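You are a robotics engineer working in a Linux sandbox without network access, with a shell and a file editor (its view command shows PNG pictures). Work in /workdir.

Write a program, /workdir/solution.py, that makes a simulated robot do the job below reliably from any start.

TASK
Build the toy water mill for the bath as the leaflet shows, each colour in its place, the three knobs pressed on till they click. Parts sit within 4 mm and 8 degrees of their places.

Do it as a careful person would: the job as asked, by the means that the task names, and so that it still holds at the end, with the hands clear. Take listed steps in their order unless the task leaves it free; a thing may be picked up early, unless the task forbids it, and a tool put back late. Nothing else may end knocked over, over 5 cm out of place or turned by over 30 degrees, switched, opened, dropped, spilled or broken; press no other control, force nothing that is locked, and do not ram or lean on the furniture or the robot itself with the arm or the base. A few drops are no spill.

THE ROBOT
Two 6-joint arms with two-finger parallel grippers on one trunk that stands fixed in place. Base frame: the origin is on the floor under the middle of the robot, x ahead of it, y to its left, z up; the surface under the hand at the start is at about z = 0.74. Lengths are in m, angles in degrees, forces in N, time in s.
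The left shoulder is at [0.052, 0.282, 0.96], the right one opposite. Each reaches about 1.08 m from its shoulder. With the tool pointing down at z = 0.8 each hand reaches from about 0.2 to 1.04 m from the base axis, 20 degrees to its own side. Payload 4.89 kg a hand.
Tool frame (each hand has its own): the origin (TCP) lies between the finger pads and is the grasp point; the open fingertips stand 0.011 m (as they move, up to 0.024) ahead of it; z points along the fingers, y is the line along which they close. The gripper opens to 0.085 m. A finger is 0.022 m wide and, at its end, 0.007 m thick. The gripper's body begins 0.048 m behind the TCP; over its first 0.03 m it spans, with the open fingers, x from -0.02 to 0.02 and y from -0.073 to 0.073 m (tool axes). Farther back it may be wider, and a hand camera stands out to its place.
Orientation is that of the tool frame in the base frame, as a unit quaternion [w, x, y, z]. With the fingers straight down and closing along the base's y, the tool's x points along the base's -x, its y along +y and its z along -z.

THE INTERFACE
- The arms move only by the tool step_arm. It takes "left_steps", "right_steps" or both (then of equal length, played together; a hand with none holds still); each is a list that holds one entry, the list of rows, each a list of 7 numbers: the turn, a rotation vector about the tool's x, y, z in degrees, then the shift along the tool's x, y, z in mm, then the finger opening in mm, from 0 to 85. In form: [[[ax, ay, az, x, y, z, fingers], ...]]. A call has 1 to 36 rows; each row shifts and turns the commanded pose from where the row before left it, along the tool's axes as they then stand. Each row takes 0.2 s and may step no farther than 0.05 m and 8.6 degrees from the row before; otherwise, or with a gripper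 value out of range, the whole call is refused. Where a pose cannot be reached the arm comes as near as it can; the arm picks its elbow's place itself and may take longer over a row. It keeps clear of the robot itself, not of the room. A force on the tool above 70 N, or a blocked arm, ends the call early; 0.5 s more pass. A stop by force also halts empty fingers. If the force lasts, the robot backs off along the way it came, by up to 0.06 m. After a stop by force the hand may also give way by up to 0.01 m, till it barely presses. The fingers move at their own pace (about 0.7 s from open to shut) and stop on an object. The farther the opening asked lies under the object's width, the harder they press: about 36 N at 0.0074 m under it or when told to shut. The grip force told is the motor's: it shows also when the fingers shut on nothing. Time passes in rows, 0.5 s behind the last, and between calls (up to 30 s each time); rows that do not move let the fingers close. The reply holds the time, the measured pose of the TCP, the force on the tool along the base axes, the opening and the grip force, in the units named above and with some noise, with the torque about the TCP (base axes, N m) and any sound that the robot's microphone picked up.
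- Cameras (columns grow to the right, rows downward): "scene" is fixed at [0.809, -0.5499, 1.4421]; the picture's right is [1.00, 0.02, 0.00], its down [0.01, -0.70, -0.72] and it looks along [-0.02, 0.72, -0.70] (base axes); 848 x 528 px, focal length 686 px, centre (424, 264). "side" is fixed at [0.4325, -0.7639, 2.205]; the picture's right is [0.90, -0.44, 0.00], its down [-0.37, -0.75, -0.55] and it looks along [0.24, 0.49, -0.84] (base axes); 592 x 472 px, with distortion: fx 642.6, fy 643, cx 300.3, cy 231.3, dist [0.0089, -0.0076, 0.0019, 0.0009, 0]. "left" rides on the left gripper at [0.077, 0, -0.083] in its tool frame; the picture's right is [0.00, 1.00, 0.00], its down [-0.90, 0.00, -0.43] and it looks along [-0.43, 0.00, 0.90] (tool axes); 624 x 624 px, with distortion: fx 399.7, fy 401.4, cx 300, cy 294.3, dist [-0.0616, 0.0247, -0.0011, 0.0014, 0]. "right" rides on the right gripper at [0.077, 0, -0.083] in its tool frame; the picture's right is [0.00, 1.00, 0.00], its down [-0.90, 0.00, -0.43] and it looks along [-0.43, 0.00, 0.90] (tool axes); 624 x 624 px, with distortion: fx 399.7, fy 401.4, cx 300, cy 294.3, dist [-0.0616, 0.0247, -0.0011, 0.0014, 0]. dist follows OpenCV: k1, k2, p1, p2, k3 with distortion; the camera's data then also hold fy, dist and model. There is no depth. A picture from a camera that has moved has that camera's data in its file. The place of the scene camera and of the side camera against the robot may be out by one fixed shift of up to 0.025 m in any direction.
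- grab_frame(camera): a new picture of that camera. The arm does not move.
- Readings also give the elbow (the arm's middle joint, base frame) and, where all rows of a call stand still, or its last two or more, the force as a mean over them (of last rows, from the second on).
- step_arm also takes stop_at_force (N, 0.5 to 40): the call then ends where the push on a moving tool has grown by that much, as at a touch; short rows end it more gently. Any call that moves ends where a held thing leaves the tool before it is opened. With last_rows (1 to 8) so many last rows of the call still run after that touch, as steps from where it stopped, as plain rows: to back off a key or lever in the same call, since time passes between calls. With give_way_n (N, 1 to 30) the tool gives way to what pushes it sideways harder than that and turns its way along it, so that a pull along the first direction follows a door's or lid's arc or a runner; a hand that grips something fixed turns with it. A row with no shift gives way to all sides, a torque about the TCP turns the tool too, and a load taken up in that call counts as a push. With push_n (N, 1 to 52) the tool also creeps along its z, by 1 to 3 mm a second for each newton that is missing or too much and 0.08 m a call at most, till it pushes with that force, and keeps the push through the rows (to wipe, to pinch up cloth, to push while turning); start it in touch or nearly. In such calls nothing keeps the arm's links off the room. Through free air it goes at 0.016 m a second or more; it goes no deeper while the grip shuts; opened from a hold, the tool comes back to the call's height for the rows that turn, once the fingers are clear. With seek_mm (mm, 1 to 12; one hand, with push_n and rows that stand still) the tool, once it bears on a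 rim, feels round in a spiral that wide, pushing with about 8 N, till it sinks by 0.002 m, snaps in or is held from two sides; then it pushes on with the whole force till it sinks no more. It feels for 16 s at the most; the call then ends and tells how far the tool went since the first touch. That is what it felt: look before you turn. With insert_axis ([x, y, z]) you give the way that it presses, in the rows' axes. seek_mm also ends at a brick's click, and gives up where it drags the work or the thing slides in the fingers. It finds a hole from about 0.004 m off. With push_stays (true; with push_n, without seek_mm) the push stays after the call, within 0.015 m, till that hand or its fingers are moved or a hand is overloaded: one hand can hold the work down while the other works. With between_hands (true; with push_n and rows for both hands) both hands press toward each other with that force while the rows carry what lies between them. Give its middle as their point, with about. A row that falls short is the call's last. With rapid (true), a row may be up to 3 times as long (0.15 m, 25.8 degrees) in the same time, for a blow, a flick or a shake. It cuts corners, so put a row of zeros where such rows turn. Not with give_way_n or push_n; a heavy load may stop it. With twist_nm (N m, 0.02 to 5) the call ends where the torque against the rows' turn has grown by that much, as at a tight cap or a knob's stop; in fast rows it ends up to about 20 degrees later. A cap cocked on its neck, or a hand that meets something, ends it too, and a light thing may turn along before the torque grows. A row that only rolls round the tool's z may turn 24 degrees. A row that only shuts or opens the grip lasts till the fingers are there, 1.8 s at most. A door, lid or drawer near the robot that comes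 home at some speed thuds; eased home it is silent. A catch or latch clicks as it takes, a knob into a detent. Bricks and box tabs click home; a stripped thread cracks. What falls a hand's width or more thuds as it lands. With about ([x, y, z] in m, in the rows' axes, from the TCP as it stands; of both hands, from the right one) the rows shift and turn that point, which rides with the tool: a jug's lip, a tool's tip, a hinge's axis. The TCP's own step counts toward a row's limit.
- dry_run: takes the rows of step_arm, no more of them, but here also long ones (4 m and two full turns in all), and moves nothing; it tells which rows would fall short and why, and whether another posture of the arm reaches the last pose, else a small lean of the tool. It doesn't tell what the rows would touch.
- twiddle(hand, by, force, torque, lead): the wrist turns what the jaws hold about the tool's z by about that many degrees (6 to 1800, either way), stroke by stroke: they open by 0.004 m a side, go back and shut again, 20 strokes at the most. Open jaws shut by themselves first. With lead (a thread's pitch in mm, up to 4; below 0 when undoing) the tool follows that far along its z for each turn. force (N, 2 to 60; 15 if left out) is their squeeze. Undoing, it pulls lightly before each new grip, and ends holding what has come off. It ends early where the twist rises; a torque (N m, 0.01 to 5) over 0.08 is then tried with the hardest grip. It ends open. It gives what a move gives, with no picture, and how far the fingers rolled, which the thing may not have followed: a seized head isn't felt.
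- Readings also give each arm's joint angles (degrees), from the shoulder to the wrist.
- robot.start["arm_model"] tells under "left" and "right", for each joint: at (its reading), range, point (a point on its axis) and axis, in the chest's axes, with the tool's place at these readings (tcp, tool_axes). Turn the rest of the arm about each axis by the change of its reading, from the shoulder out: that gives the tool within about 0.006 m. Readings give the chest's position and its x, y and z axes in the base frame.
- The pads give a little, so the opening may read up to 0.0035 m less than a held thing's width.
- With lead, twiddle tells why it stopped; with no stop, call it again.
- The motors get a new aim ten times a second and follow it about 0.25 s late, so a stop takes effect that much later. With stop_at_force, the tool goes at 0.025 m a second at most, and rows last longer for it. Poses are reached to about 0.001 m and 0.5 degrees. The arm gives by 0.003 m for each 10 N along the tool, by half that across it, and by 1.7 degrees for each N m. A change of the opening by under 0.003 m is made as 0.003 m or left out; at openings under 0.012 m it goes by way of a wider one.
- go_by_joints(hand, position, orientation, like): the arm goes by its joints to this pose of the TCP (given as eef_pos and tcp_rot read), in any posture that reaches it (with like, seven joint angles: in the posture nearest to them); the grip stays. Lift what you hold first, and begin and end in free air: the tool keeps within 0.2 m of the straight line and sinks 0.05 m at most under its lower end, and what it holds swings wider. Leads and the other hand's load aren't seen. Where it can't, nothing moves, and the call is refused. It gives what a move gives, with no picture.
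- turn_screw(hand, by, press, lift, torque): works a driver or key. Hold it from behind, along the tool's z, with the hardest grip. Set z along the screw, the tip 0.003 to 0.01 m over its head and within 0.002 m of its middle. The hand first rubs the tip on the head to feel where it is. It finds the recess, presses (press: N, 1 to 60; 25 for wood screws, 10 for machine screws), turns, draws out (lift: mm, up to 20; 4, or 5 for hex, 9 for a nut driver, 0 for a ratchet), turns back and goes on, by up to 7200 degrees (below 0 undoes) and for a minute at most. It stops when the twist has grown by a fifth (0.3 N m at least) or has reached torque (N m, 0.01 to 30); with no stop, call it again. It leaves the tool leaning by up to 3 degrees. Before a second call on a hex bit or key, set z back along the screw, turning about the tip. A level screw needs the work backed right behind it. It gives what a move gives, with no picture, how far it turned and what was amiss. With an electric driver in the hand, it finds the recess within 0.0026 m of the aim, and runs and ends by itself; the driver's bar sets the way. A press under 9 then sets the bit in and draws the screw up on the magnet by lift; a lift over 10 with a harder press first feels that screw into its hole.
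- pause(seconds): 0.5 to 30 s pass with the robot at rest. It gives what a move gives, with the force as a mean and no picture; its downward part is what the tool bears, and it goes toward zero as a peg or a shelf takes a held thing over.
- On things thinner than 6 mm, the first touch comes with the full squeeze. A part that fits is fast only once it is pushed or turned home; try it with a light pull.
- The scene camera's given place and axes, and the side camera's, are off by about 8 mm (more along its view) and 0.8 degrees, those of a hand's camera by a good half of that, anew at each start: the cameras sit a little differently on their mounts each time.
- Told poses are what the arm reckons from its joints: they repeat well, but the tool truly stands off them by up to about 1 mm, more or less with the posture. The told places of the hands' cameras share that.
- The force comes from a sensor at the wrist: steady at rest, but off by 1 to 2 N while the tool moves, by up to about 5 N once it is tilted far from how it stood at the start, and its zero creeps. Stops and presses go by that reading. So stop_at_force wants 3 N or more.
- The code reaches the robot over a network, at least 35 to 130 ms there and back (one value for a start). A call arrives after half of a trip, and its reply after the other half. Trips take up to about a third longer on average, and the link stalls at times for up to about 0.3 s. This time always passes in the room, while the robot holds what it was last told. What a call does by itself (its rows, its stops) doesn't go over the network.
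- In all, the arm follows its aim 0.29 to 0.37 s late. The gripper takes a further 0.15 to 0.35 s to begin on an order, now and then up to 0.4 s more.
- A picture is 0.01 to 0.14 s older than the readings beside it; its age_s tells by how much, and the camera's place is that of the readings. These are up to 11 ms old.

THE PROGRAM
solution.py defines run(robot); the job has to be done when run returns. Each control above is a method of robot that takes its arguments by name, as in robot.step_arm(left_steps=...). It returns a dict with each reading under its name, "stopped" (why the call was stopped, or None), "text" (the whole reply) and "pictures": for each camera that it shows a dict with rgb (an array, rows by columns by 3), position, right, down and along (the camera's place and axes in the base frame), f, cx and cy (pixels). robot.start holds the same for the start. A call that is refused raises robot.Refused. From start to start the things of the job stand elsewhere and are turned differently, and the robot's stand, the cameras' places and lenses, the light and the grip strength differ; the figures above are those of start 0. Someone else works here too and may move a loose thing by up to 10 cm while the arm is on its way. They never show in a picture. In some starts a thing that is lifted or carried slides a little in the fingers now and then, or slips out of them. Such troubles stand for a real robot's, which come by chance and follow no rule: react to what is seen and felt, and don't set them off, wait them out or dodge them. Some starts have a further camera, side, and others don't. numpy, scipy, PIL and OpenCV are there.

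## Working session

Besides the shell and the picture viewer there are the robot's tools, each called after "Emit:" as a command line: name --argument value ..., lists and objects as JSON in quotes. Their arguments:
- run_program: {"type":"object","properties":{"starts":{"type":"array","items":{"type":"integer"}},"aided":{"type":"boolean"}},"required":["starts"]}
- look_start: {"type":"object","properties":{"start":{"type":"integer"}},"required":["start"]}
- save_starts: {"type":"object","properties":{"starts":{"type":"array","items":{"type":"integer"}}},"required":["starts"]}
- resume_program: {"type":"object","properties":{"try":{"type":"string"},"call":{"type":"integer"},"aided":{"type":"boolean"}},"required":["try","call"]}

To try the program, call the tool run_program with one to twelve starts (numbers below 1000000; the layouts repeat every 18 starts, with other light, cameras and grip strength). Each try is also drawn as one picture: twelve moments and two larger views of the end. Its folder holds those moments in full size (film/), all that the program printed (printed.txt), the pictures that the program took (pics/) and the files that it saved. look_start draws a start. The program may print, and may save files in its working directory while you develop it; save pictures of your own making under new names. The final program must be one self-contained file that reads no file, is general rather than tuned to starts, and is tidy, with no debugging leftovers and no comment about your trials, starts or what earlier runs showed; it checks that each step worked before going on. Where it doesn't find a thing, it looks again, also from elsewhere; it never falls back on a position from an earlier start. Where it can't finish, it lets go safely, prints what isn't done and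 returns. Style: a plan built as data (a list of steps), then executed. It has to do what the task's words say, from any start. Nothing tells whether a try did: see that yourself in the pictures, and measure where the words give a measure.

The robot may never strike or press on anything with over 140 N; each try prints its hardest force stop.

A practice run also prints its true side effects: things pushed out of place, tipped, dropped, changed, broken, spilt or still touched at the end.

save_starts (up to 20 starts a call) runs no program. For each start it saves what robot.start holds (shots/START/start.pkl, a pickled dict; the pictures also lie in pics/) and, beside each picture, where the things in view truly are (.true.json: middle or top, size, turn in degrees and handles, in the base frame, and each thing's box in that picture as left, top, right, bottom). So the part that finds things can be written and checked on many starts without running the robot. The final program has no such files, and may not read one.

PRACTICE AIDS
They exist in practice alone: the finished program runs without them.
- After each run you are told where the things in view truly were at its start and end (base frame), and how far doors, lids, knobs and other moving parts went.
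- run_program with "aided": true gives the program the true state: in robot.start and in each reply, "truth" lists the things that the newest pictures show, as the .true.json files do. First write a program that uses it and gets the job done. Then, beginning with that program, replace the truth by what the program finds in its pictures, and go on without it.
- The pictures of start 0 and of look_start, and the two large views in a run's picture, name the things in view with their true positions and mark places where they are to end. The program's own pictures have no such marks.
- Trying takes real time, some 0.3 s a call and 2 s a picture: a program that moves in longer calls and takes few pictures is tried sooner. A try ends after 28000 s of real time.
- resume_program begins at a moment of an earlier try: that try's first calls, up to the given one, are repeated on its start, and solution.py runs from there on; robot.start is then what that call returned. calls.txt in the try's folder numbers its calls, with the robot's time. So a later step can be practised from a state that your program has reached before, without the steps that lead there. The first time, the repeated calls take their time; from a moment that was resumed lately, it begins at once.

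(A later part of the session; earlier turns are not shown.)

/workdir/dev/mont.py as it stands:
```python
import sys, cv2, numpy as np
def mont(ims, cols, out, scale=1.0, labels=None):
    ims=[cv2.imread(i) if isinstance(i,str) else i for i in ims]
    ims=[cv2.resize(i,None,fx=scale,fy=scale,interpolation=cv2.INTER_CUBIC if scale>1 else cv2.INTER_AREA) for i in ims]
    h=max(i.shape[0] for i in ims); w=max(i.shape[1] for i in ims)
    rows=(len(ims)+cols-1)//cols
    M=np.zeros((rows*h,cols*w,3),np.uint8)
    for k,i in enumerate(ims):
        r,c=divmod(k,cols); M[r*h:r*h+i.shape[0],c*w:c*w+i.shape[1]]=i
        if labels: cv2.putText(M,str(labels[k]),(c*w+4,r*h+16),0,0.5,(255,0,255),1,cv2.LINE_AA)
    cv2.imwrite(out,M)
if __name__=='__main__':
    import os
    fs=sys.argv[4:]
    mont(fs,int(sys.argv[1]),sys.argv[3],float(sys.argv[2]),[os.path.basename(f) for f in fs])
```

```bash
mkdir -p /workdir/src; cd /workdir/src; cat > 10_geometry.py <<'EOF'
import itertools
from dataclasses import dataclass, field
from functools import cached_property, lru_cache

import cv2
import numpy as np
from scipy import ndimage
from scipy.spatial import ConvexHull, Delaunay, cKDTree
from scipy.spatial.transform import Rotation

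# ---------------------------------------------------------------------------------------------
# Geometry. Lengths are in mm, angles in degrees, poses are 4 x 4 matrices.
# ---------------------------------------------------------------------------------------------

X, Y, Z = np.eye(3)


def shift(x=0.0, y=0.0, z=0.0):
    pose = np.eye(4)
    pose[:3, 3] = x, y, z
    return pose


def turn(axis, degrees=1.0):
    pose = np.eye(4)
    pose[:3, :3] = cv2.Rodrigues(np.radians(np.asarray(axis, float) * degrees))[0]
    return pose


def inverse(pose):
    back = np.eye(4)
    back[:3, :3] = pose[:3, :3].T
    back[:3, 3] = -pose[:3, :3].T @ pose[:3, 3]
    return back


def apply(pose, points):
    return np.asarray(points) @ pose[:3, :3].T + pose[:3, 3]


def moved(pose, step, pivot=None):
    """The pose after a step (shift, rotation vector) in its parent's axes, turning about a pivot."""
    pivot = pose[:3, 3] if pivot is None else pivot
    return shift(*(pivot + step[:3])) @ turn(step[3:]) @ shift(*-pivot) @ pose


def step_between(start, end):
    spin = Rotation.from_matrix(end[:3, :3] @ start[:3, :3].T).as_rotvec(degrees=True)
    return np.r_[end[:3, 3] - start[:3, 3], spin]


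def norm(vectors):
    return np.linalg.norm(vectors, axis=-1)


def unit(vectors):
    return vectors / np.maximum(norm(vectors), 1e-12)[..., None]


def angle(a, b):
    return np.degrees(np.arccos(np.clip(unit(a) @ unit(b), -1, 1)))


def heading(vector):
    return np.degrees(np.arctan2(vector[1], vector[0]))


def wrapped(degrees, period=360):
    return (degrees + period / 2) % period - period / 2


def circle(radius, sides, centre=(0, 0), first=0.0, sweep=360.0):
    angles = np.radians(first + np.linspace(0, sweep, sides, endpoint=sweep < 360))
    return np.c_[np.cos(angles), np.sin(angles)] * radius + centre


def skin(rings):
    """Triangles that join closed, counter-clockwise rings of points, from the bottom outward and up."""
    low, high = np.array(rings[:-1]), np.array(rings[1:])
    low_next, high_next = np.roll(low, -1, 1), np.roll(high, -1, 1)
    halves = np.stack([low, low_next, high_next], 2), np.stack([low, high_next, high], 2)
    return np.concatenate(halves).reshape(-1, 3, 3)


def level(ring, z):
    return np.c_[ring, np.full(len(ring), z)]


def lathe(profile, sides=20):
    """A turned body from its (radius, z) profile."""
    return skin([level(circle(radius, sides), z) for radius, z in profile])


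def prism(outline, low, high, holes=()):
    """An upright prism on a counter-clockwise outline."""
    loops = [np.array(outline, float)] + [hole[::-1] for hole in holes]
    points = np.vstack(loops)

    def inside(point):
        return sum(cv2.pointPolygonTest(np.float32(loop), tuple(point), False) > 0 for loop in loops) == 1

    caps = [points[corners] for corners in Delaunay(points).simplices if inside(points[corners].mean(0))]
    walls = [skin([level(loop, low), level(loop, high)]) for loop in loops]
    return np.vstack([[level(cap, high) for cap in caps], [level(cap[::-1], low) for cap in caps], *walls])


def box(low, high):
    (x0, y0, z0), (x1, y1, z1) = low, high
    return prism([(x0, y0), (x1, y0), (x1, y1), (x0, y1)], z0, z1)


class Mesh:
    """Closed pieces of triangles. Plain pieces don't have the thing's colour."""

    def __init__(self, pieces, plain=()):
        faces = np.vstack([*pieces, *plain])
        coloured = np.arange(len(faces)) < sum(map(len, pieces))
        normals = np.cross(faces[:, 1] - faces[:, 0], faces[:, 2] - faces[:, 0])
        real = norm(normals) > 1e-6
        self.faces, self.coloured = faces[real], coloured[real]
        self.normals, self.areas = unit(normals[real]), norm(normals[real]) / 2
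        corners = faces.reshape(-1, 3)
        self.low, self.high = corners.min(0), corners.max(0)
        self.middle = (self.low + self.high) / 2
        self.radius = norm(corners - self.middle).max()

    @cached_property
    def edges(self):
        """Points along the coloured pieces' ridges: (point, direction, the two faces' normals)."""
        waiting, rows = {}, []
        for index in np.flatnonzero(self.coloured):
            corners = [tuple(corner) for corner in np.round(self.faces[index], 4)]
            for a, b in zip(corners, corners[1:] + corners[:1]):
                other = waiting.pop((b, a), None)
                if other is None:
                    waiting[a, b] = index
                    continue
                along, normals = np.subtract(b, a), self.normals[[index, other]]
                if np.cross(*normals) @ unit(along) > 0.02:
                    count = int(np.ceil(norm(along) / 2))
                    rows += [(a + along * (k + 0.5) / count, unit(along), *normals) for k in range(count)]
        return np.array(rows).transpose(1, 0, 2)

    def surface(self, spacing):
        """Evenly spread points on the surface, and whether each lies on a coloured piece."""
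        random = np.random.default_rng(0)
        count = int(12 * self.areas.sum() / spacing ** 2)
        chosen = random.choice(len(self.faces), count, p=self.areas / self.areas.sum())
        points = np.einsum("nk,nkj->nj", random.dirichlet([0.6] * 3, count), self.faces[chosen])
        _, first = np.unique(np.round((points - self.middle) / spacing), axis=0, return_index=True)
        return points[first], self.coloured[chosen[first]]

    def cast(self, pose, eye, rays):
        """How far each unit ray from the eye runs to the mesh (inf for a miss), and the face it meets."""
        eye, rays = apply(inverse(pose), eye), rays @ pose[:3, :3]
        depth, face = np.full(len(rays), np.inf), np.zeros(len(rays), int)
        near = np.flatnonzero(norm(np.cross(rays, self.middle - eye)) < self.radius)
        front = np.flatnonzero(np.einsum("nj,nj->n", eye - self.faces[:, 0], self.normals) > 1e-3)
        if len(near) and len(front):
            a, b, c = np.linalg.inv(self.faces[front] - eye).transpose(2, 1, 0).astype(np.float32)
            a, b, c = (rays[near].astype(np.float32) @ corner for corner in (a, b, c))
            nearness = np.where(np.minimum(np.minimum(a, b), c) >= 0, a + b + c, 0)
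            face[near] = front[nearness.argmax(1)]
            with np.errstate(divide="ignore"):
                depth[near] = 1 / nearness.max(1)
        return depth, face
EOF
cat > 30_vision.py <<'EOF'


# ---------------------------------------------------------------------------------------------
# Pictures: colours, outlines and the fit of a pose to them.
# ---------------------------------------------------------------------------------------------

TABLE_TINT = np.array([1.10, 1.02, 0.88], np.float32)
# Per colour: the hue's middle and half width, and the saturation at which it begins to count.
HUES = {"red": (2, 12, 0.36), "orange": (25, 10, 0.58), "yellow": (52, 11, 0.42), "green": (108, 40, 0.26),
        "teal": (178, 18, 0.26), "blue": (216, 20, 0.26), "purple": (274, 28, 0.22), "pink": (333, 17, 0.22)}


def ramp(values, low, high):
    return np.clip((values - low) / (high - low), 0, 1)


def sample(image, pixels):
    pixels = np.float32(pixels)
    return cv2.remap(image, pixels[..., 0], pixels[..., 1], cv2.INTER_LINEAR, borderMode=cv2.BORDER_REPLICATE)


class View:
    """A hand camera's picture, with the tool's pose, the camera's mount and the finger opening."""

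    def __init__(self, picture, tool, mount, opening):
        self.rgb, self.tool, self.mount, self.opening = picture["rgb"], tool, mount, opening
        self.focus = np.array([picture["f"], picture.get("fy", picture["f"])])
        self.centre = np.array([picture["cx"], picture["cy"]])
        self.distortion = picture.get("dist", np.zeros(5))
        self.gain = np.ones(3, np.float32)
        self.maps = {}

    @property
    def camera(self):
        return self.tool @ self.mount

    def project(self, points):
        """Pixels of points; those far outside the lens's field land far outside the picture."""
        local = apply(inverse(self.camera), points)
        flat = local[..., :2] / np.maximum(local[..., 2:], 1e-3)
        flat = np.clip(flat, -1.5, 1.5)
        x, y = flat[..., 0], flat[..., 1]
        k1, k2, p1, p2, k3 = self.distortion
        r2 = x * x + y * y
        scale = 1 + r2 * (k1 + r2 * (k2 + r2 * k3))
        bent = np.stack([x * scale + 2 * p1 * x * y + p2 * (r2 + 2 * x * x),
                         y * scale + 2 * p2 * x * y + p1 * (r2 + 2 * y * y)], -1)
        return bent * self.focus + self.centre

    def shows(self, pixels, margin=0):
        return np.all((pixels > margin) & (pixels < np.array(self.rgb.shape[1::-1]) - 1 - margin), -1)

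    @cached_property
    def image(self):
        return cv2.GaussianBlur(np.float32(self.rgb) * self.gain / 255, (0, 0), 0.6)

    @cached_property
    def hsv(self):
        return cv2.split(cv2.cvtColor(cv2.GaussianBlur(self.image, (0, 0), 0.6), cv2.COLOR_RGB2HSV))

    def colour(self, name):
        """How surely each pixel has the colour, from 0 to 1."""
        if name not in self.maps:
            hue, saturation, value = self.hsv
            if name == "white":
                share = ramp(saturation, 0.16, 0.09) * ramp(value, 0.2, 0.35)
            elif name == "black":
                share = ramp(value, 0.3, 0.18)
            else:
                middle, width, least = HUES[name]
                share = ramp(np.abs(wrapped(hue - middle)), width + 3, width - 3)
                share = share * ramp(saturation, least - 0.06, least + 0.06) * ramp(saturation * value, 0.03, 0.07)
            self.maps[name] = np.float32(share)
        return self.maps[name]

    def find_edges(self, pixels, normals, colour, reach):
        """How far along each outward normal the colour's edge lies, in pixels, and how clear it is."""
        steps = np.arange(-reach - 4.5, reach + 4.6, 0.5)
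        lines = pixels[:, None] + steps[:, None] * normals[:, None]
        sideways = normals[:, None, ::-1] * [1, -1]
        shades = sum(sample(self.image, lines + k * sideways) for k in (-1, 0, 1)) / 3
        share = ndimage.uniform_filter1d(sample(self.colour(colour), lines), 5, axis=1)
        change = np.roll(shades, -1, 1) - np.roll(shades, 1, 1)
        slope = norm(change - 0.4 * change.mean(-1, keepdims=True))
        leaving = np.roll(share, 6, 1) - np.roll(share, -6, 1)
        peak = (slope >= np.roll(slope, 1, 1)) & (slope > np.roll(slope, -1, 1)) & (np.abs(steps) <= reach)
        clearness = peak * ramp(slope, 0.004, 0.05) * ramp(leaving, 0.15, 0.7)
        rank = clearness * slope ** 0.5 * (1 - 0.5 * (steps / reach) ** 2)
        rows, best = np.arange(len(pixels)), np.clip(rank.argmax(1), 1, len(steps) - 2)
        before, here, after = (slope[rows, best + k] for k in (-1, 0, 1))
        fine = (after - before) / np.maximum(2 * (2 * here - before - after), 1e-9)
        return steps[best] + 0.5 * np.clip(fine, -1, 1), clearness[rows, best]


def outline(part, pose, view, others):
    """Points of the part's visible outline in its own frame, and the directions that lead out of it."""
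    mesh, eye = part.mesh, view.camera[:3, 3]
    points, along, first, second = mesh.edges
    to_eye = apply(inverse(pose), eye) - points
    facing_first, facing_second = (np.sum(normal * to_eye, 1) > 0 for normal in (first, second))
    keep = np.flatnonzero((facing_first != facing_second) & (norm(np.cross(along, unit(to_eye))) > 0.3))
    pixels = view.project(apply(pose, points[keep]))
    keep = keep[view.shows(pixels, 8)]
    out = unit(np.cross(along[keep], to_eye[keep]))
    out *= np.sign(np.sum(out * (first[keep] + second[keep]), 1))[:, None]
    out *= norm(to_eye[keep])[:, None] / view.focus[0]
    probes = apply(pose, points[keep] + np.multiply.outer([-2.2, 0.4, 3.0], out))
    rays, depth = unit(probes - eye).reshape(-1, 3), norm(to_eye[keep])
    own, face = (result.reshape(3, -1) for result in mesh.cast(pose, eye, rays))
    front = np.where(facing_first[keep, None], first[keep], second[keep])
    clean = np.isfinite(own[0]) & np.isinf(own[1:]).all(0) & mesh.coloured[face[0]]
    clean &= np.sum(mesh.normals[face[0]] * front, 1) > 0.35
    hands = [(shape, view.tool, None) for shape in hand_meshes(round(view.opening))]
    for shape, place, colour in hands + [(other.mesh, other.pose, other.colour) for other in others]:
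        rest = np.tile(clean, 3)
        met = shape.cast(place, eye, rays[rest])[0].reshape(3, -1).min(0, initial=np.inf)
        clean[clean] = np.isinf(met) if colour == part.colour else met > depth[clean]
    keep, out = keep[clean], out[clean]
    _, spread = np.unique(np.round(view.project(apply(pose, points[keep])) / 3), axis=0, return_index=True)
    return points[keep[spread]], out[spread]


@dataclass
class Fit:
    """A fitted pose, the share of the outline that the pictures confirm, and the pose's uncertainty."""
    pose: np.ndarray
    support: float
    count: int
    spread: np.ndarray


def fit_pose(trace, pose, pivot, freedom, reaches):
    """Moves a pose till traced edges lie on the pictures' edges.

    trace(pose) yields (view, colour, points, outward directions) in the pose's own frame.
    freedom holds the expected errors of the given pose: three shifts and three turns about the pivot.
    """
    start, step = pose, np.zeros(6)
    pivot, prior = apply(pose, pivot), np.diag(np.asarray(freedom, float) ** -2)
    support, count, information = 0.0, 0, prior
    for reach in reaches:
        rows = []
        for view, colour, points, out in trace(pose):
            if len(points):
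                world = apply(pose, points)
                pixels = view.project(world)
                rate = np.stack([view.project(world + 0.05 * axis) - pixels for axis in (X, Y, Z)], -1) / 0.05
                normals = unit(np.einsum("nij,nj->ni", rate, out @ pose[:3, :3].T))
                pull = np.einsum("ni,nij->nj", normals, rate)
                twist = np.radians(np.cross(world - pivot - step[:3], pull))
                rows.append(np.c_[pull, twist, np.transpose(view.find_edges(pixels, normals, colour, reach))])
        if not rows:
            break
        rows = np.vstack(rows)
        slopes, gaps, clearness = rows[:, :6], rows[:, 6], rows[:, 7]
        change = np.zeros(6)
        for scale in np.geomspace(reach, max(0.5, reach / 6), 8):
            weights = clearness / (1 + ((gaps - slopes @ change) / scale) ** 2) ** 2 / 2
            information = slopes.T * weights @ slopes + prior
            change = np.linalg.solve(information, slopes.T * weights @ gaps - prior @ step)
        step = step + change
        pose = moved(start, step, pivot)
        count = int(np.sum((clearness > 0.2) & (np.abs(gaps - slopes @ change) < 1.2)))
        support = count / len(rows)
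    return Fit(pose, support, count, np.sqrt(np.diag(np.linalg.inv(information))))


def fit_part(part, views, others, freedom, pose=None, reaches=(10, 5, 2.5)):
    others = [other for other in others if other is not part]

    def trace(at):
        return [(view, part.colour, *outline(part, at, view, others)) for view in views]

    return fit_pose(trace, part.pose if pose is None else pose, part.mesh.middle, freedom, reaches)
EOF
cat > ../dev/lib.py <<'EOF'
import glob, os
_D=os.path.dirname(os.path.abspath(__file__))
for _f in sorted(glob.glob(_D+'/../src/*.py')): exec(compile(open(_f).read(),_f,'exec'),globals())
np.set_printoptions(precision=2,suppress=True,linewidth=200)
EOF
cat > 20_hand.py <<'EOF'


# ---------------------------------------------------------------------------------------------
# The hand, in its tool frame.
# ---------------------------------------------------------------------------------------------

NOMINAL_MOUNT = shift(76.9, 0, -83) @ turn(Y, -25.51) @ turn(Z, 90)
PAD_LENGTH, PAD_HALF_WIDTH, PAD_THICKNESS = 37.5, 11.0, 7.5


def tip_reach(opening):
    """How far the fingertips stand ahead of the TCP: they swing on links as they close."""
    return np.sqrt(57.5 ** 2 - (opening / 2 - 5.7) ** 2) - 33.0


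def finger_boxes(opening):
    """One finger (the one at +y) as boxes: pad, its holder, and the links."""
    inner, tip = opening / 2, tip_reach(opening)
    return [((-11, inner, tip - PAD_LENGTH), (11, inner + PAD_THICKNESS, tip)),
            ((-8, inner + 7, tip - 40), (8, inner + 14, tip - 11)),
            ((-20, inner + 1, tip - 58), (20, inner + 15, tip - 37)),
            ((-14, inner + 7, tip - 58), (14, inner + 32, tip - 40)),
            ((-20, 6 + inner * 0.3, -85), (20, 54 + inner * 0.45, tip - 56))]


def mirrored(low, high):
    return (low[0], -high[1], low[2]), (high[0], -low[1], high[2])


@lru_cache(maxsize=None)
def hand_meshes(opening):
    """What of the hand can hide things from its camera."""
    pad, *links = finger_boxes(opening)
    links = [(np.subtract(low, 1), np.add(high, 1)) for low, high in links]
    finger = [pad, *links]
    return [Mesh([box(*corners) for corners in finger]), Mesh([box(*mirrored(*corners)) for corners in finger]),
            Mesh([box((-11, -18, -70), (11, 18, -47)), box((-30, -40, -100), (24, 40, -58))])]
EOF
cd ../dev; cat > dims.py <<'EOF'
from lib import *
import pickle,json,sys
from types import SimpleNamespace as NS
from mont import mont
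MOUNT=shift(-2.945,3.18,2.8)@NOMINAL_MOUNT@turn([-0.041,-0.018,0.218])
def mkview(l,mount=MOUNT):
    c=l['pic']; T=np.eye(4); T[:3,:3]=Rotation.from_matrix(np.array([c['right'],c['down'],c['along']]).T).as_matrix()@NOMINAL_MOUNT[:3,:3].T
    T[:3,3]=np.array(l['last'][l['cam']+'_eef_pos'])*1000
    v=View(c,T,mount,l['last'][l['cam']+'_grip_width']*1000); v.tag=l['tag']; v.gain=np.float32([1,1,1.02]); return v
L3=pickle.load(open('../runs/003_start0/log.pkl','rb')); L4=pickle.load(open('../runs/004_start0/log.pkl','rb'))
VB=[mkview(l) for l in L3 if l['tag']=='base']; VP=[mkview(l) for l in L4 if l['tag']=='parts'][:28]
TR={}
for t in json.load(open('../shots/0/pics/000_scene.true.json'))['things']: TR.setdefault(t['name'],[]).append(t)
def tpose(n,k=0,z=740): t=TR[n][k]; return shift(t['centre'][0]*1000,t['centre'][1]*1000,z)@turn(Z,t['yaw'])
def crop(v,P,half,out=300):
    u=v.project(np.array(P)); d=apply(inverse(v.camera),P)[2]; k=out/(2*half/d*400)
    M=np.array([[k,0,out/2-k*u[0]],[0,k,out/2-k*u[1]]])
    return cv2.warpAffine(v.rgb[:,:,::-1],M,(out,out),flags=cv2.INTER_CUBIC),M
def best(P,half,n,views=None,sim=0.93):
    out=[]
    for v in views or VB+VP:
        u=v.project(np.array(P)); d=apply(inverse(v.camera),P)[2]; r=half/d*400*0.7
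        if d>0 and r<u[0]<624-r and r<u[1]<(360-r if abs(u[0]-290)+r>150 else 590-r):
            out.append((d,unit(v.camera[:3,3]-P),v))
    out.sort(key=lambda a:a[0]); res=[]
    for d,w,v in out:
        if all(w@w2<sim for _,w2,_ in res): res.append((d,w,v))
    return [v for _,_,v in res[:n]]
def overlay(mesh,pose,v,P,half,out=300,crease=True,gamma=1):
    im,M=crop(v,P,half,out); im=(255*(im/255.)**gamma).astype(np.uint8); pts,al,a,b=mesh.edges; eye=v.camera[:3,3]; te=apply(inverse(pose),eye)-pts
    f1,f2=(a*te).sum(1)>0,(b*te).sum(1)>0
    k=(f1!=f2)|(crease&(f1|f2)&((a*b).sum(1)<0.8)); W=apply(pose,pts[k]); d=mesh.cast(pose,eye,unit(W-eye))[0]; W=W[d>norm(W-eye)-0.7]
    for u in v.project(W)@M[:,:2].T+M[:,2]: cv2.circle(im,tuple(np.round(u*16).astype(int).tolist()),12,(255,0,255),-1,cv2.LINE_AA,4)
    return im
def fitdims(build,p0,free,colour,pose,views,yaw=False,iters=3,show=True):
    "coordinate-free fit: normal displacement of outline points under a parameter change, from vertex correspondences"
    p=dict(p0)
    for it,reach in enumerate((8,4,3,2.5,2.5)[:iters+2]):
        mesh=build(**p); part=NS(mesh=mesh,colour=colour)
        Fc=mesh.faces; cen=Fc.mean(1)
        alt=[build(**{**p,k:p[k]+0.02}).faces for k in free]
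        rows=[]
        for v in views:
            pts,out=outline(part,pose,v,[])
            if len(pts)<5: continue
            W=apply(pose,pts); px=v.project(W)
            rate=np.stack([v.project(W+0.05*a)-px for a in (X,Y,Z)],-1)/0.05
            n=unit(np.einsum('nij,nj->ni',rate,out@pose[:3,:3].T)); pull=np.einsum('ni,nij->nj',n,rate)
            g,c=v.find_edges(px,n,colour,reach)
            A=Fc.reshape(-1,3); B=np.roll(Fc,-1,1).reshape(-1,3); E=B-A
            t=np.clip(((pts[:,None]-A)*E).sum(-1)/(E*E).sum(-1),0,1); e=norm(A+t[...,None]*E-pts[:,None]).argmin(1); t=t[np.arange(len(e)),e][:,None]
            J=[((((F.reshape(-1,3)-A)[e]*(1-t)+(np.roll(F,-1,1).reshape(-1,3)-B)[e]*t)/0.02@pose[:3,:3].T)*pull).sum(1) for F in alt]
            rows.append(np.c_[pull[:,:2],np.radians(np.cross(W-pose[:3,3],pull))[:,2]*yaw,np.array(J).reshape(len(free),-1).T if free else np.zeros((len(g),0)),g,c])
        R=np.vstack(rows); J,g,c=R[:,:-2],R[:,-2],R[:,-1]; x=np.zeros(J.shape[1])
        for s in np.geomspace(reach,max(0.7,reach/5),8):
            w=c/(1+((g-J@x)/s)**2)**2; H=J.T*w@J+np.eye(len(x))*2; x=np.linalg.solve(H,J.T*w@g)
        pose=moved(pose,np.r_[x[:2],0,0,0,x[2]])
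        for k,d in zip(free,x[3:]): p[k]+=d
    r=(g-J@x)[c>0.2]; sd=np.sqrt(np.diag(np.linalg.inv(H)))[3:]
    print(colour,'xy',pose[:2,3],'yaw %.2f'%heading(pose[:,0]),'n',len(g),'found %.2f med %.2f'%((np.abs(r)<1.2).sum()/len(g),np.median(np.abs(r))),' '.join('%s=%.2f(%.2f)'%(k,p[k],s) for k,s in zip(free,sd)))
    return p,pose,build(**p)
EOF
cat > d1.py <<'EOF'
from dims import *
def pillar(r,h,rp,H,c): return Mesh([lathe([(0,0),(r,0),(r,h),(rp,h),(rp,H-c),(rp-c,H),(0,H)])])
def buoy(r,h,r2,h2,r3,h3,r4,h4,r5,H): return Mesh([lathe([(0,0),(r,0),(r,h),(r2,h2),(0,h2)]),lathe([(0,h3),(r3,h3),(r4,h4),(r5,H),(0,H)])],[lathe([(0,h2+.01),(r2,h2+.01),(r3,h3-.01),(0,h3-.01)])])
def knob(r,h,r2,h2,r3,H): return Mesh([lathe([(0,0),(r,0),(r,h),(r2,h2),(r3,H),(0,H)])])
def funnel(rs,hs,r1,h1,R,H,w): return Mesh([lathe([(0,0),(rs,0),(rs,hs),(r1,hs),(R,h1),(R,H),(R-w,H),(R-w,H-6),(3,hs+3),(0,hs+3)],32)])
def sieve(R,t,r,H,c): return Mesh([lathe([(0,0),(R,0),(R,t),(r,t),(r,H-c),(r-c,H),(0,H)],32)])
def spinner(r,ri,H,R,t,z0,z1): return Mesh([lathe([(ri,0),(r,0),(r,H),(ri,H),(ri,0)])]+[apply(turn(Z,a),box((r-1,-t,z0),(R,t,z1))) for a in (0,90,180,270)])
def wheel(R,t,w,rd,w0,w1): return Mesh([apply(turn(Y,a),box((3,-w,-t),(R,w,t))) for a in range(0,360,60)]+[apply(turn(X,a),lathe([(0,w0),(rd,w0),(rd,w1),(0,w1)],24)) for a in (90,-90)],[apply(turn(X,90),lathe([(0,-29),(3,-29),(3,29),(0,29)],10))])
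jobs=[(pillar,dict(r=11,h=76,rp=6,H=98,c=1.5),'r h rp H','orange',tpose('orange mill pillar',0),60,0),
(pillar,dict(r=11,h=76,rp=6,H=108,c=1.5),'r h rp H','purple',tpose('purple mill pillar',0),60,0),
(pillar,dict(r=11,h=72,rp=6,H=93,c=1.5),'r h rp H','green',tpose('green mill pillar',1),60,0),
(buoy,dict(r=14,h=18,r2=9.5,h2=26,r3=6.5,h3=36,r4=6,h4=43,r5=2,H=47),'r h r2 r3 r4 h4','red',tpose('toy buoy'),32,0),
(knob,dict(r=11,h=16,r2=8,h2=20,r3=3,H=22),'r h h2 H','red',shift(755.5,266.5,740),20,0),
(knob,dict(r=11,h=16,r2=8,h2=20,r3=3,H=22),'r h h2 H','white',shift(755.5,128.4,740),20,0),
(funnel,dict(rs=11,hs=8,r1=14,h1=34,R=28,H=44,w=2),'r1 h1 R H','blue',tpose('large mill funnel'),40,0),
(funnel,dict(rs=11,hs=8,r1=13,h1=26,R=20,H=36,w=2),'r1 h1 R H','green',tpose('small mill funnel'),32,0),
(sieve,dict(R=25,t=3,r=7,H=26,c=1.5),'R t r H','white',tpose('mill sieve'),32,0),
(spinner,dict(r=12,ri=6.8,H=14,R=26,t=1,z0=2,z1=12),'r ri H R t z0 z1','teal',tpose('mill spinner'),32,1),
(wheel,dict(R=29,t=1,w=16,rd=21,w0=15,w1=17),'R t w rd w1','yellow',tpose('yellow paddle wheel',0,765.6),42,1)]
ims=[]
for b,p,free,col,pose,half,yaw in jobs:
    P=pose[:3,3]+b(**p).middle
    vs=best(P,half*0.7,14,sim=0.985)
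    p,pose,m=fitdims(b,p,free.split(),col,pose,vs,yaw)
    vs=best(P,half*0.7,12); vs.sort(key=lambda v:unit(v.camera[:3,3]-P)[2])
    ims+=[overlay(m,pose,v,P,half,280) for v in (vs[0],vs[len(vs)//2],vs[-1])]
mont(ims,6,'../view/a.png')
EOF
time python3 d1.py
```

```text
orange xy [851.57 349.76] yaw -66.00 n 968 found 0.91 med 0.29 r=10.81(0.03) h=73.61(0.15) rp=5.89(0.05) H=98.04(0.13)
purple xy [932.18 388.06] yaw -98.00 n 807 found 0.98 med 0.17 r=10.62(0.04) h=73.68(0.16) rp=5.84(0.05) H=107.99(0.16)
green xy [884.16 -67.56] yaw -88.00 n 526 found 0.99 med 0.27 r=10.53(0.05) h=73.90(0.20) rp=5.80(0.09) H=93.03(0.19)
red xy [750.76  67.66] yaw -80.00 n 870 found 0.93 med 0.36 r=13.88(0.04) h=19.21(0.22) r2=9.94(0.70) r3=6.54(0.22) r4=6.45(0.10) h4=42.75(0.22)
red xy [755.23 266.46] yaw 0.00 n 604 found 0.91 med 0.41 r=10.58(0.04) h=15.15(0.18) h2=18.96(0.25) H=22.00(0.71)
white xy [755.93 128.26] yaw 0.00 n 610 found 0.78 med 0.41 r=11.01(0.05) h=14.26(0.24) h2=20.30(0.19) H=22.00(0.71)
blue xy [780.27 343.47] yaw -96.00 n 1076 found 0.92 med 0.26 r1=16.13(0.11) h1=31.95(0.14) R=28.11(0.04) H=43.91(0.09)
green xy [ 769.49 -127.39] yaw -69.00 n 509 found 0.82 med 0.42 r1=15.64(0.11) h1=24.77(0.46) R=20.06(0.08) H=36.00(0.22)
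white xy [691.13 439.01] yaw -93.00 n 375 found 0.86 med 0.24 R=25.10(0.06) t=3.14(0.17) r=7.07(0.29) H=26.19(0.33)
teal xy [752.26 -44.25] yaw -77.40 n 1116 found 0.75 med 0.35 r=11.15(0.07) ri=6.14(0.11) H=13.78(0.16) R=25.65(0.08) t=0.98(0.06) z0=1.32(0.16) z1=12.73(0.17)
yellow xy [665.56 347.43] yaw -59.39 n 483 found 0.95 med 0.21 R=28.73(0.08) t=1.03(0.10) w=14.77(0.09) rd=19.80(0.12) w1=16.52(0.06)
real	0m7.184s
user	0m6.977s
sys	0m0.919s
```

View /workdir/view/a.png

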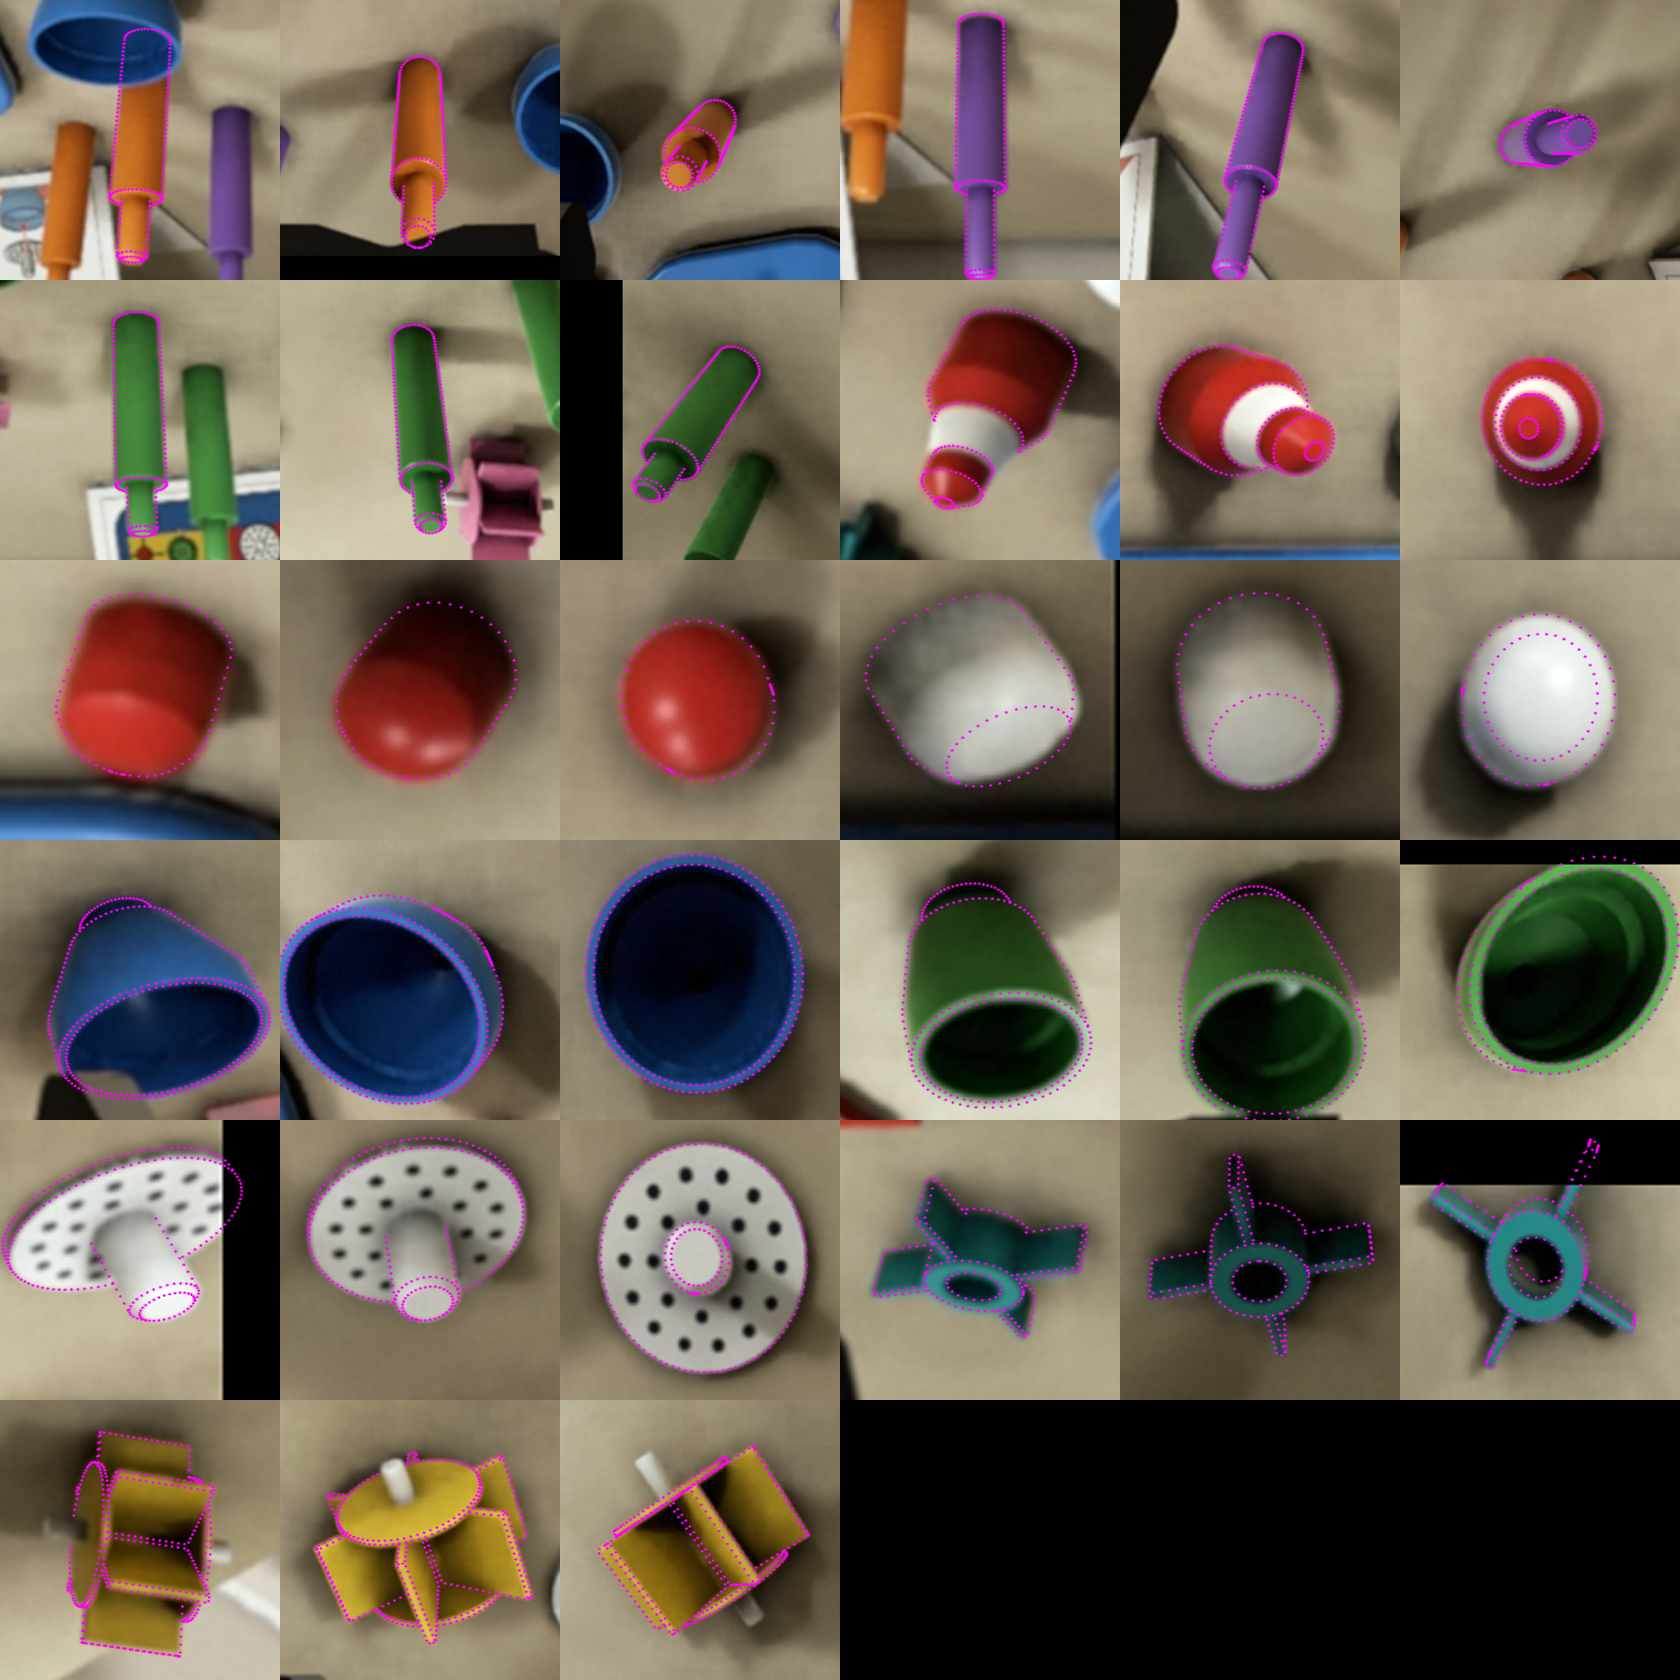

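```bash
cd /workdir/dev
cat > d2.py <<'EOF'
from dims import *
def rr(a,b,r,n=7): return np.vstack([circle(r,n,(sx*(a-r),sy*(b-r)),f,90) for sx,sy,f in ((1,1,0),(-1,1,90),(-1,-1,180),(1,-1,270))])
def fork(x,z,fb,ft,fh,y0,y1,sw=3.5,sd=11,lw=6.5,ld=4):
    o=[(-fb,0),(fb,0),(ft,fh),(lw,fh),(sw,fh-ld),(sw,fh-sd),(-sw,fh-sd),(-sw,fh-ld),(-lw,fh),(-ft,fh)]
    return [apply(shift(x,0,z)@turn(X,90),prism(o,a,b)) for a,b in ((y0,y1),(-y1,-y0))]
def base(a,b,r,z0,z1,c,fb,ft,H,y0,y1,fx,px,ph,bx,by):
    ring=[level(rr(a,b,r)*0,z0),level(rr(a,b,r),z0),level(rr(a,b,r),z1-c),level(rr(a-c,b-c,r-c),z1),level(rr(a,b,r)*0,z1)]
    pegs=[apply(shift(x,y,z1),lathe([(0,0),(6,0),(6,ph-1.5),(4.5,ph),(0,ph)],14)) for x,y in ((-px,0),(0,0),(px,0),(bx,by))]
    return Mesh([skin(ring)]+pegs+fork(-fx,z1,fb,ft,H-z1,y0,y1)+fork(fx,z1,fb,ft,H-z1,y0,y1))
def longb(a,b,t,px,r1,r2,r3,hx,fx,fb,ft,H,y0,y1):
    holes=[circle(r1,16,(x,0)) for x in (-px,0,px)]+[circle(r2,24,(hx,0)),circle(r3,16,(-fx,0))]
    return Mesh([prism([(-a,-b),(a,-b),(a,b),(-a,b)],0,t,holes)]+fork(-fx,t,fb,ft,H-t,y0,y1))
def shortb(a,b,t,px,r1,r2):
    return Mesh([prism([(-a,-b),(a,-b),(a,b),(-a,b)],0,t,[circle(r1,16,(x,0)) for x in (-px,px)]+[circle(r2,24)])])
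if __name__=='__main__':
  p,pose,m=fitdims(base,dict(a=135,b=65,r=35,z0=5,z1=14,c=2,fb=17,ft=10,H=56,y0=18.5,y1=24.5,fx=50,px=100,ph=16,bx=92,by=-42),'a b r z0 z1 H'.split(),'blue',tpose('water mill base'),VB,1)
  ims=[]
  for loc,half in (((100,-20,20),45),((50,0,40),40),((-110,0,10),50)):
    P=apply(pose,loc); vs=best(P,half*0.7,20); vs.sort(key=lambda v:unit(v.camera[:3,3]-P)[2])
    ims+=[overlay(m,pose,vs[int(k*(len(vs)-1))],P,half,420,gamma=0.8) for k in (0,0.3,0.6,1)]
  p,pose,m=fitdims(longb,dict(a=120,b=25,t=8,px=100,r1=6.8,r2=12.5,r3=7,hx=50,fx=50,fb=17,ft=10,H=50,y0=18.5,y1=24.5),'a b t px r1 r2 hx fx fb ft H y0 y1'.split(),'yellow',tpose('long mill bridge'),VB+VP,1)
  for loc,half in (((75,0,8),45),((-50,0,30),40)):
    P=apply(pose,loc); vs=best(P,half*0.7,20); vs.sort(key=lambda v:unit(v.camera[:3,3]-P)[2])
    ims+=[overlay(m,pose,vs[int(k*(len(vs)-1))],P,half,420) for k in (0.3,1)]
  p,pose,m=fitdims(shortb,dict(a=70,b=25,t=8,px=50,r1=6.8,r2=12.5),'a b t px r1 r2'.split(),'red',tpose('short mill bridge'),VB+VP,1)
  mont(ims,4,'../view/a.png')
EOF
python3 d2.py
```

```text
blue xy [853.07 145.76] yaw -89.54 n 7962 found 0.97 med 0.32 a=134.82(0.03) b=64.98(0.02) r=35.73(0.08) z0=6.84(0.09) z1=13.61(0.04) H=55.13(0.15)
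yellow xy [663.97 146.79] yaw -79.36 n 9120 found 0.77 med 0.41 a=120.00(0.00) b=25.00(0.00) t=7.75(0.03) px=100.00(0.00) r1=6.80(0.00) r2=12.52(0.00) hx=49.98(0.00) fx=49.93(0.05) fb=19.02(0.12) ft=10.92(0.08) H=49.61(0.11) y0=17.99(0.12) y1=23.92(0.05)
red xy [ 675.81 -112.99] yaw -89.02 n 2590 found 0.82 med 0.41 a=70.00(0.00) b=25.00(0.00) t=7.77(0.06) px=50.00(0.00) r1=6.80(0.00) r2=12.50(0.00)
```

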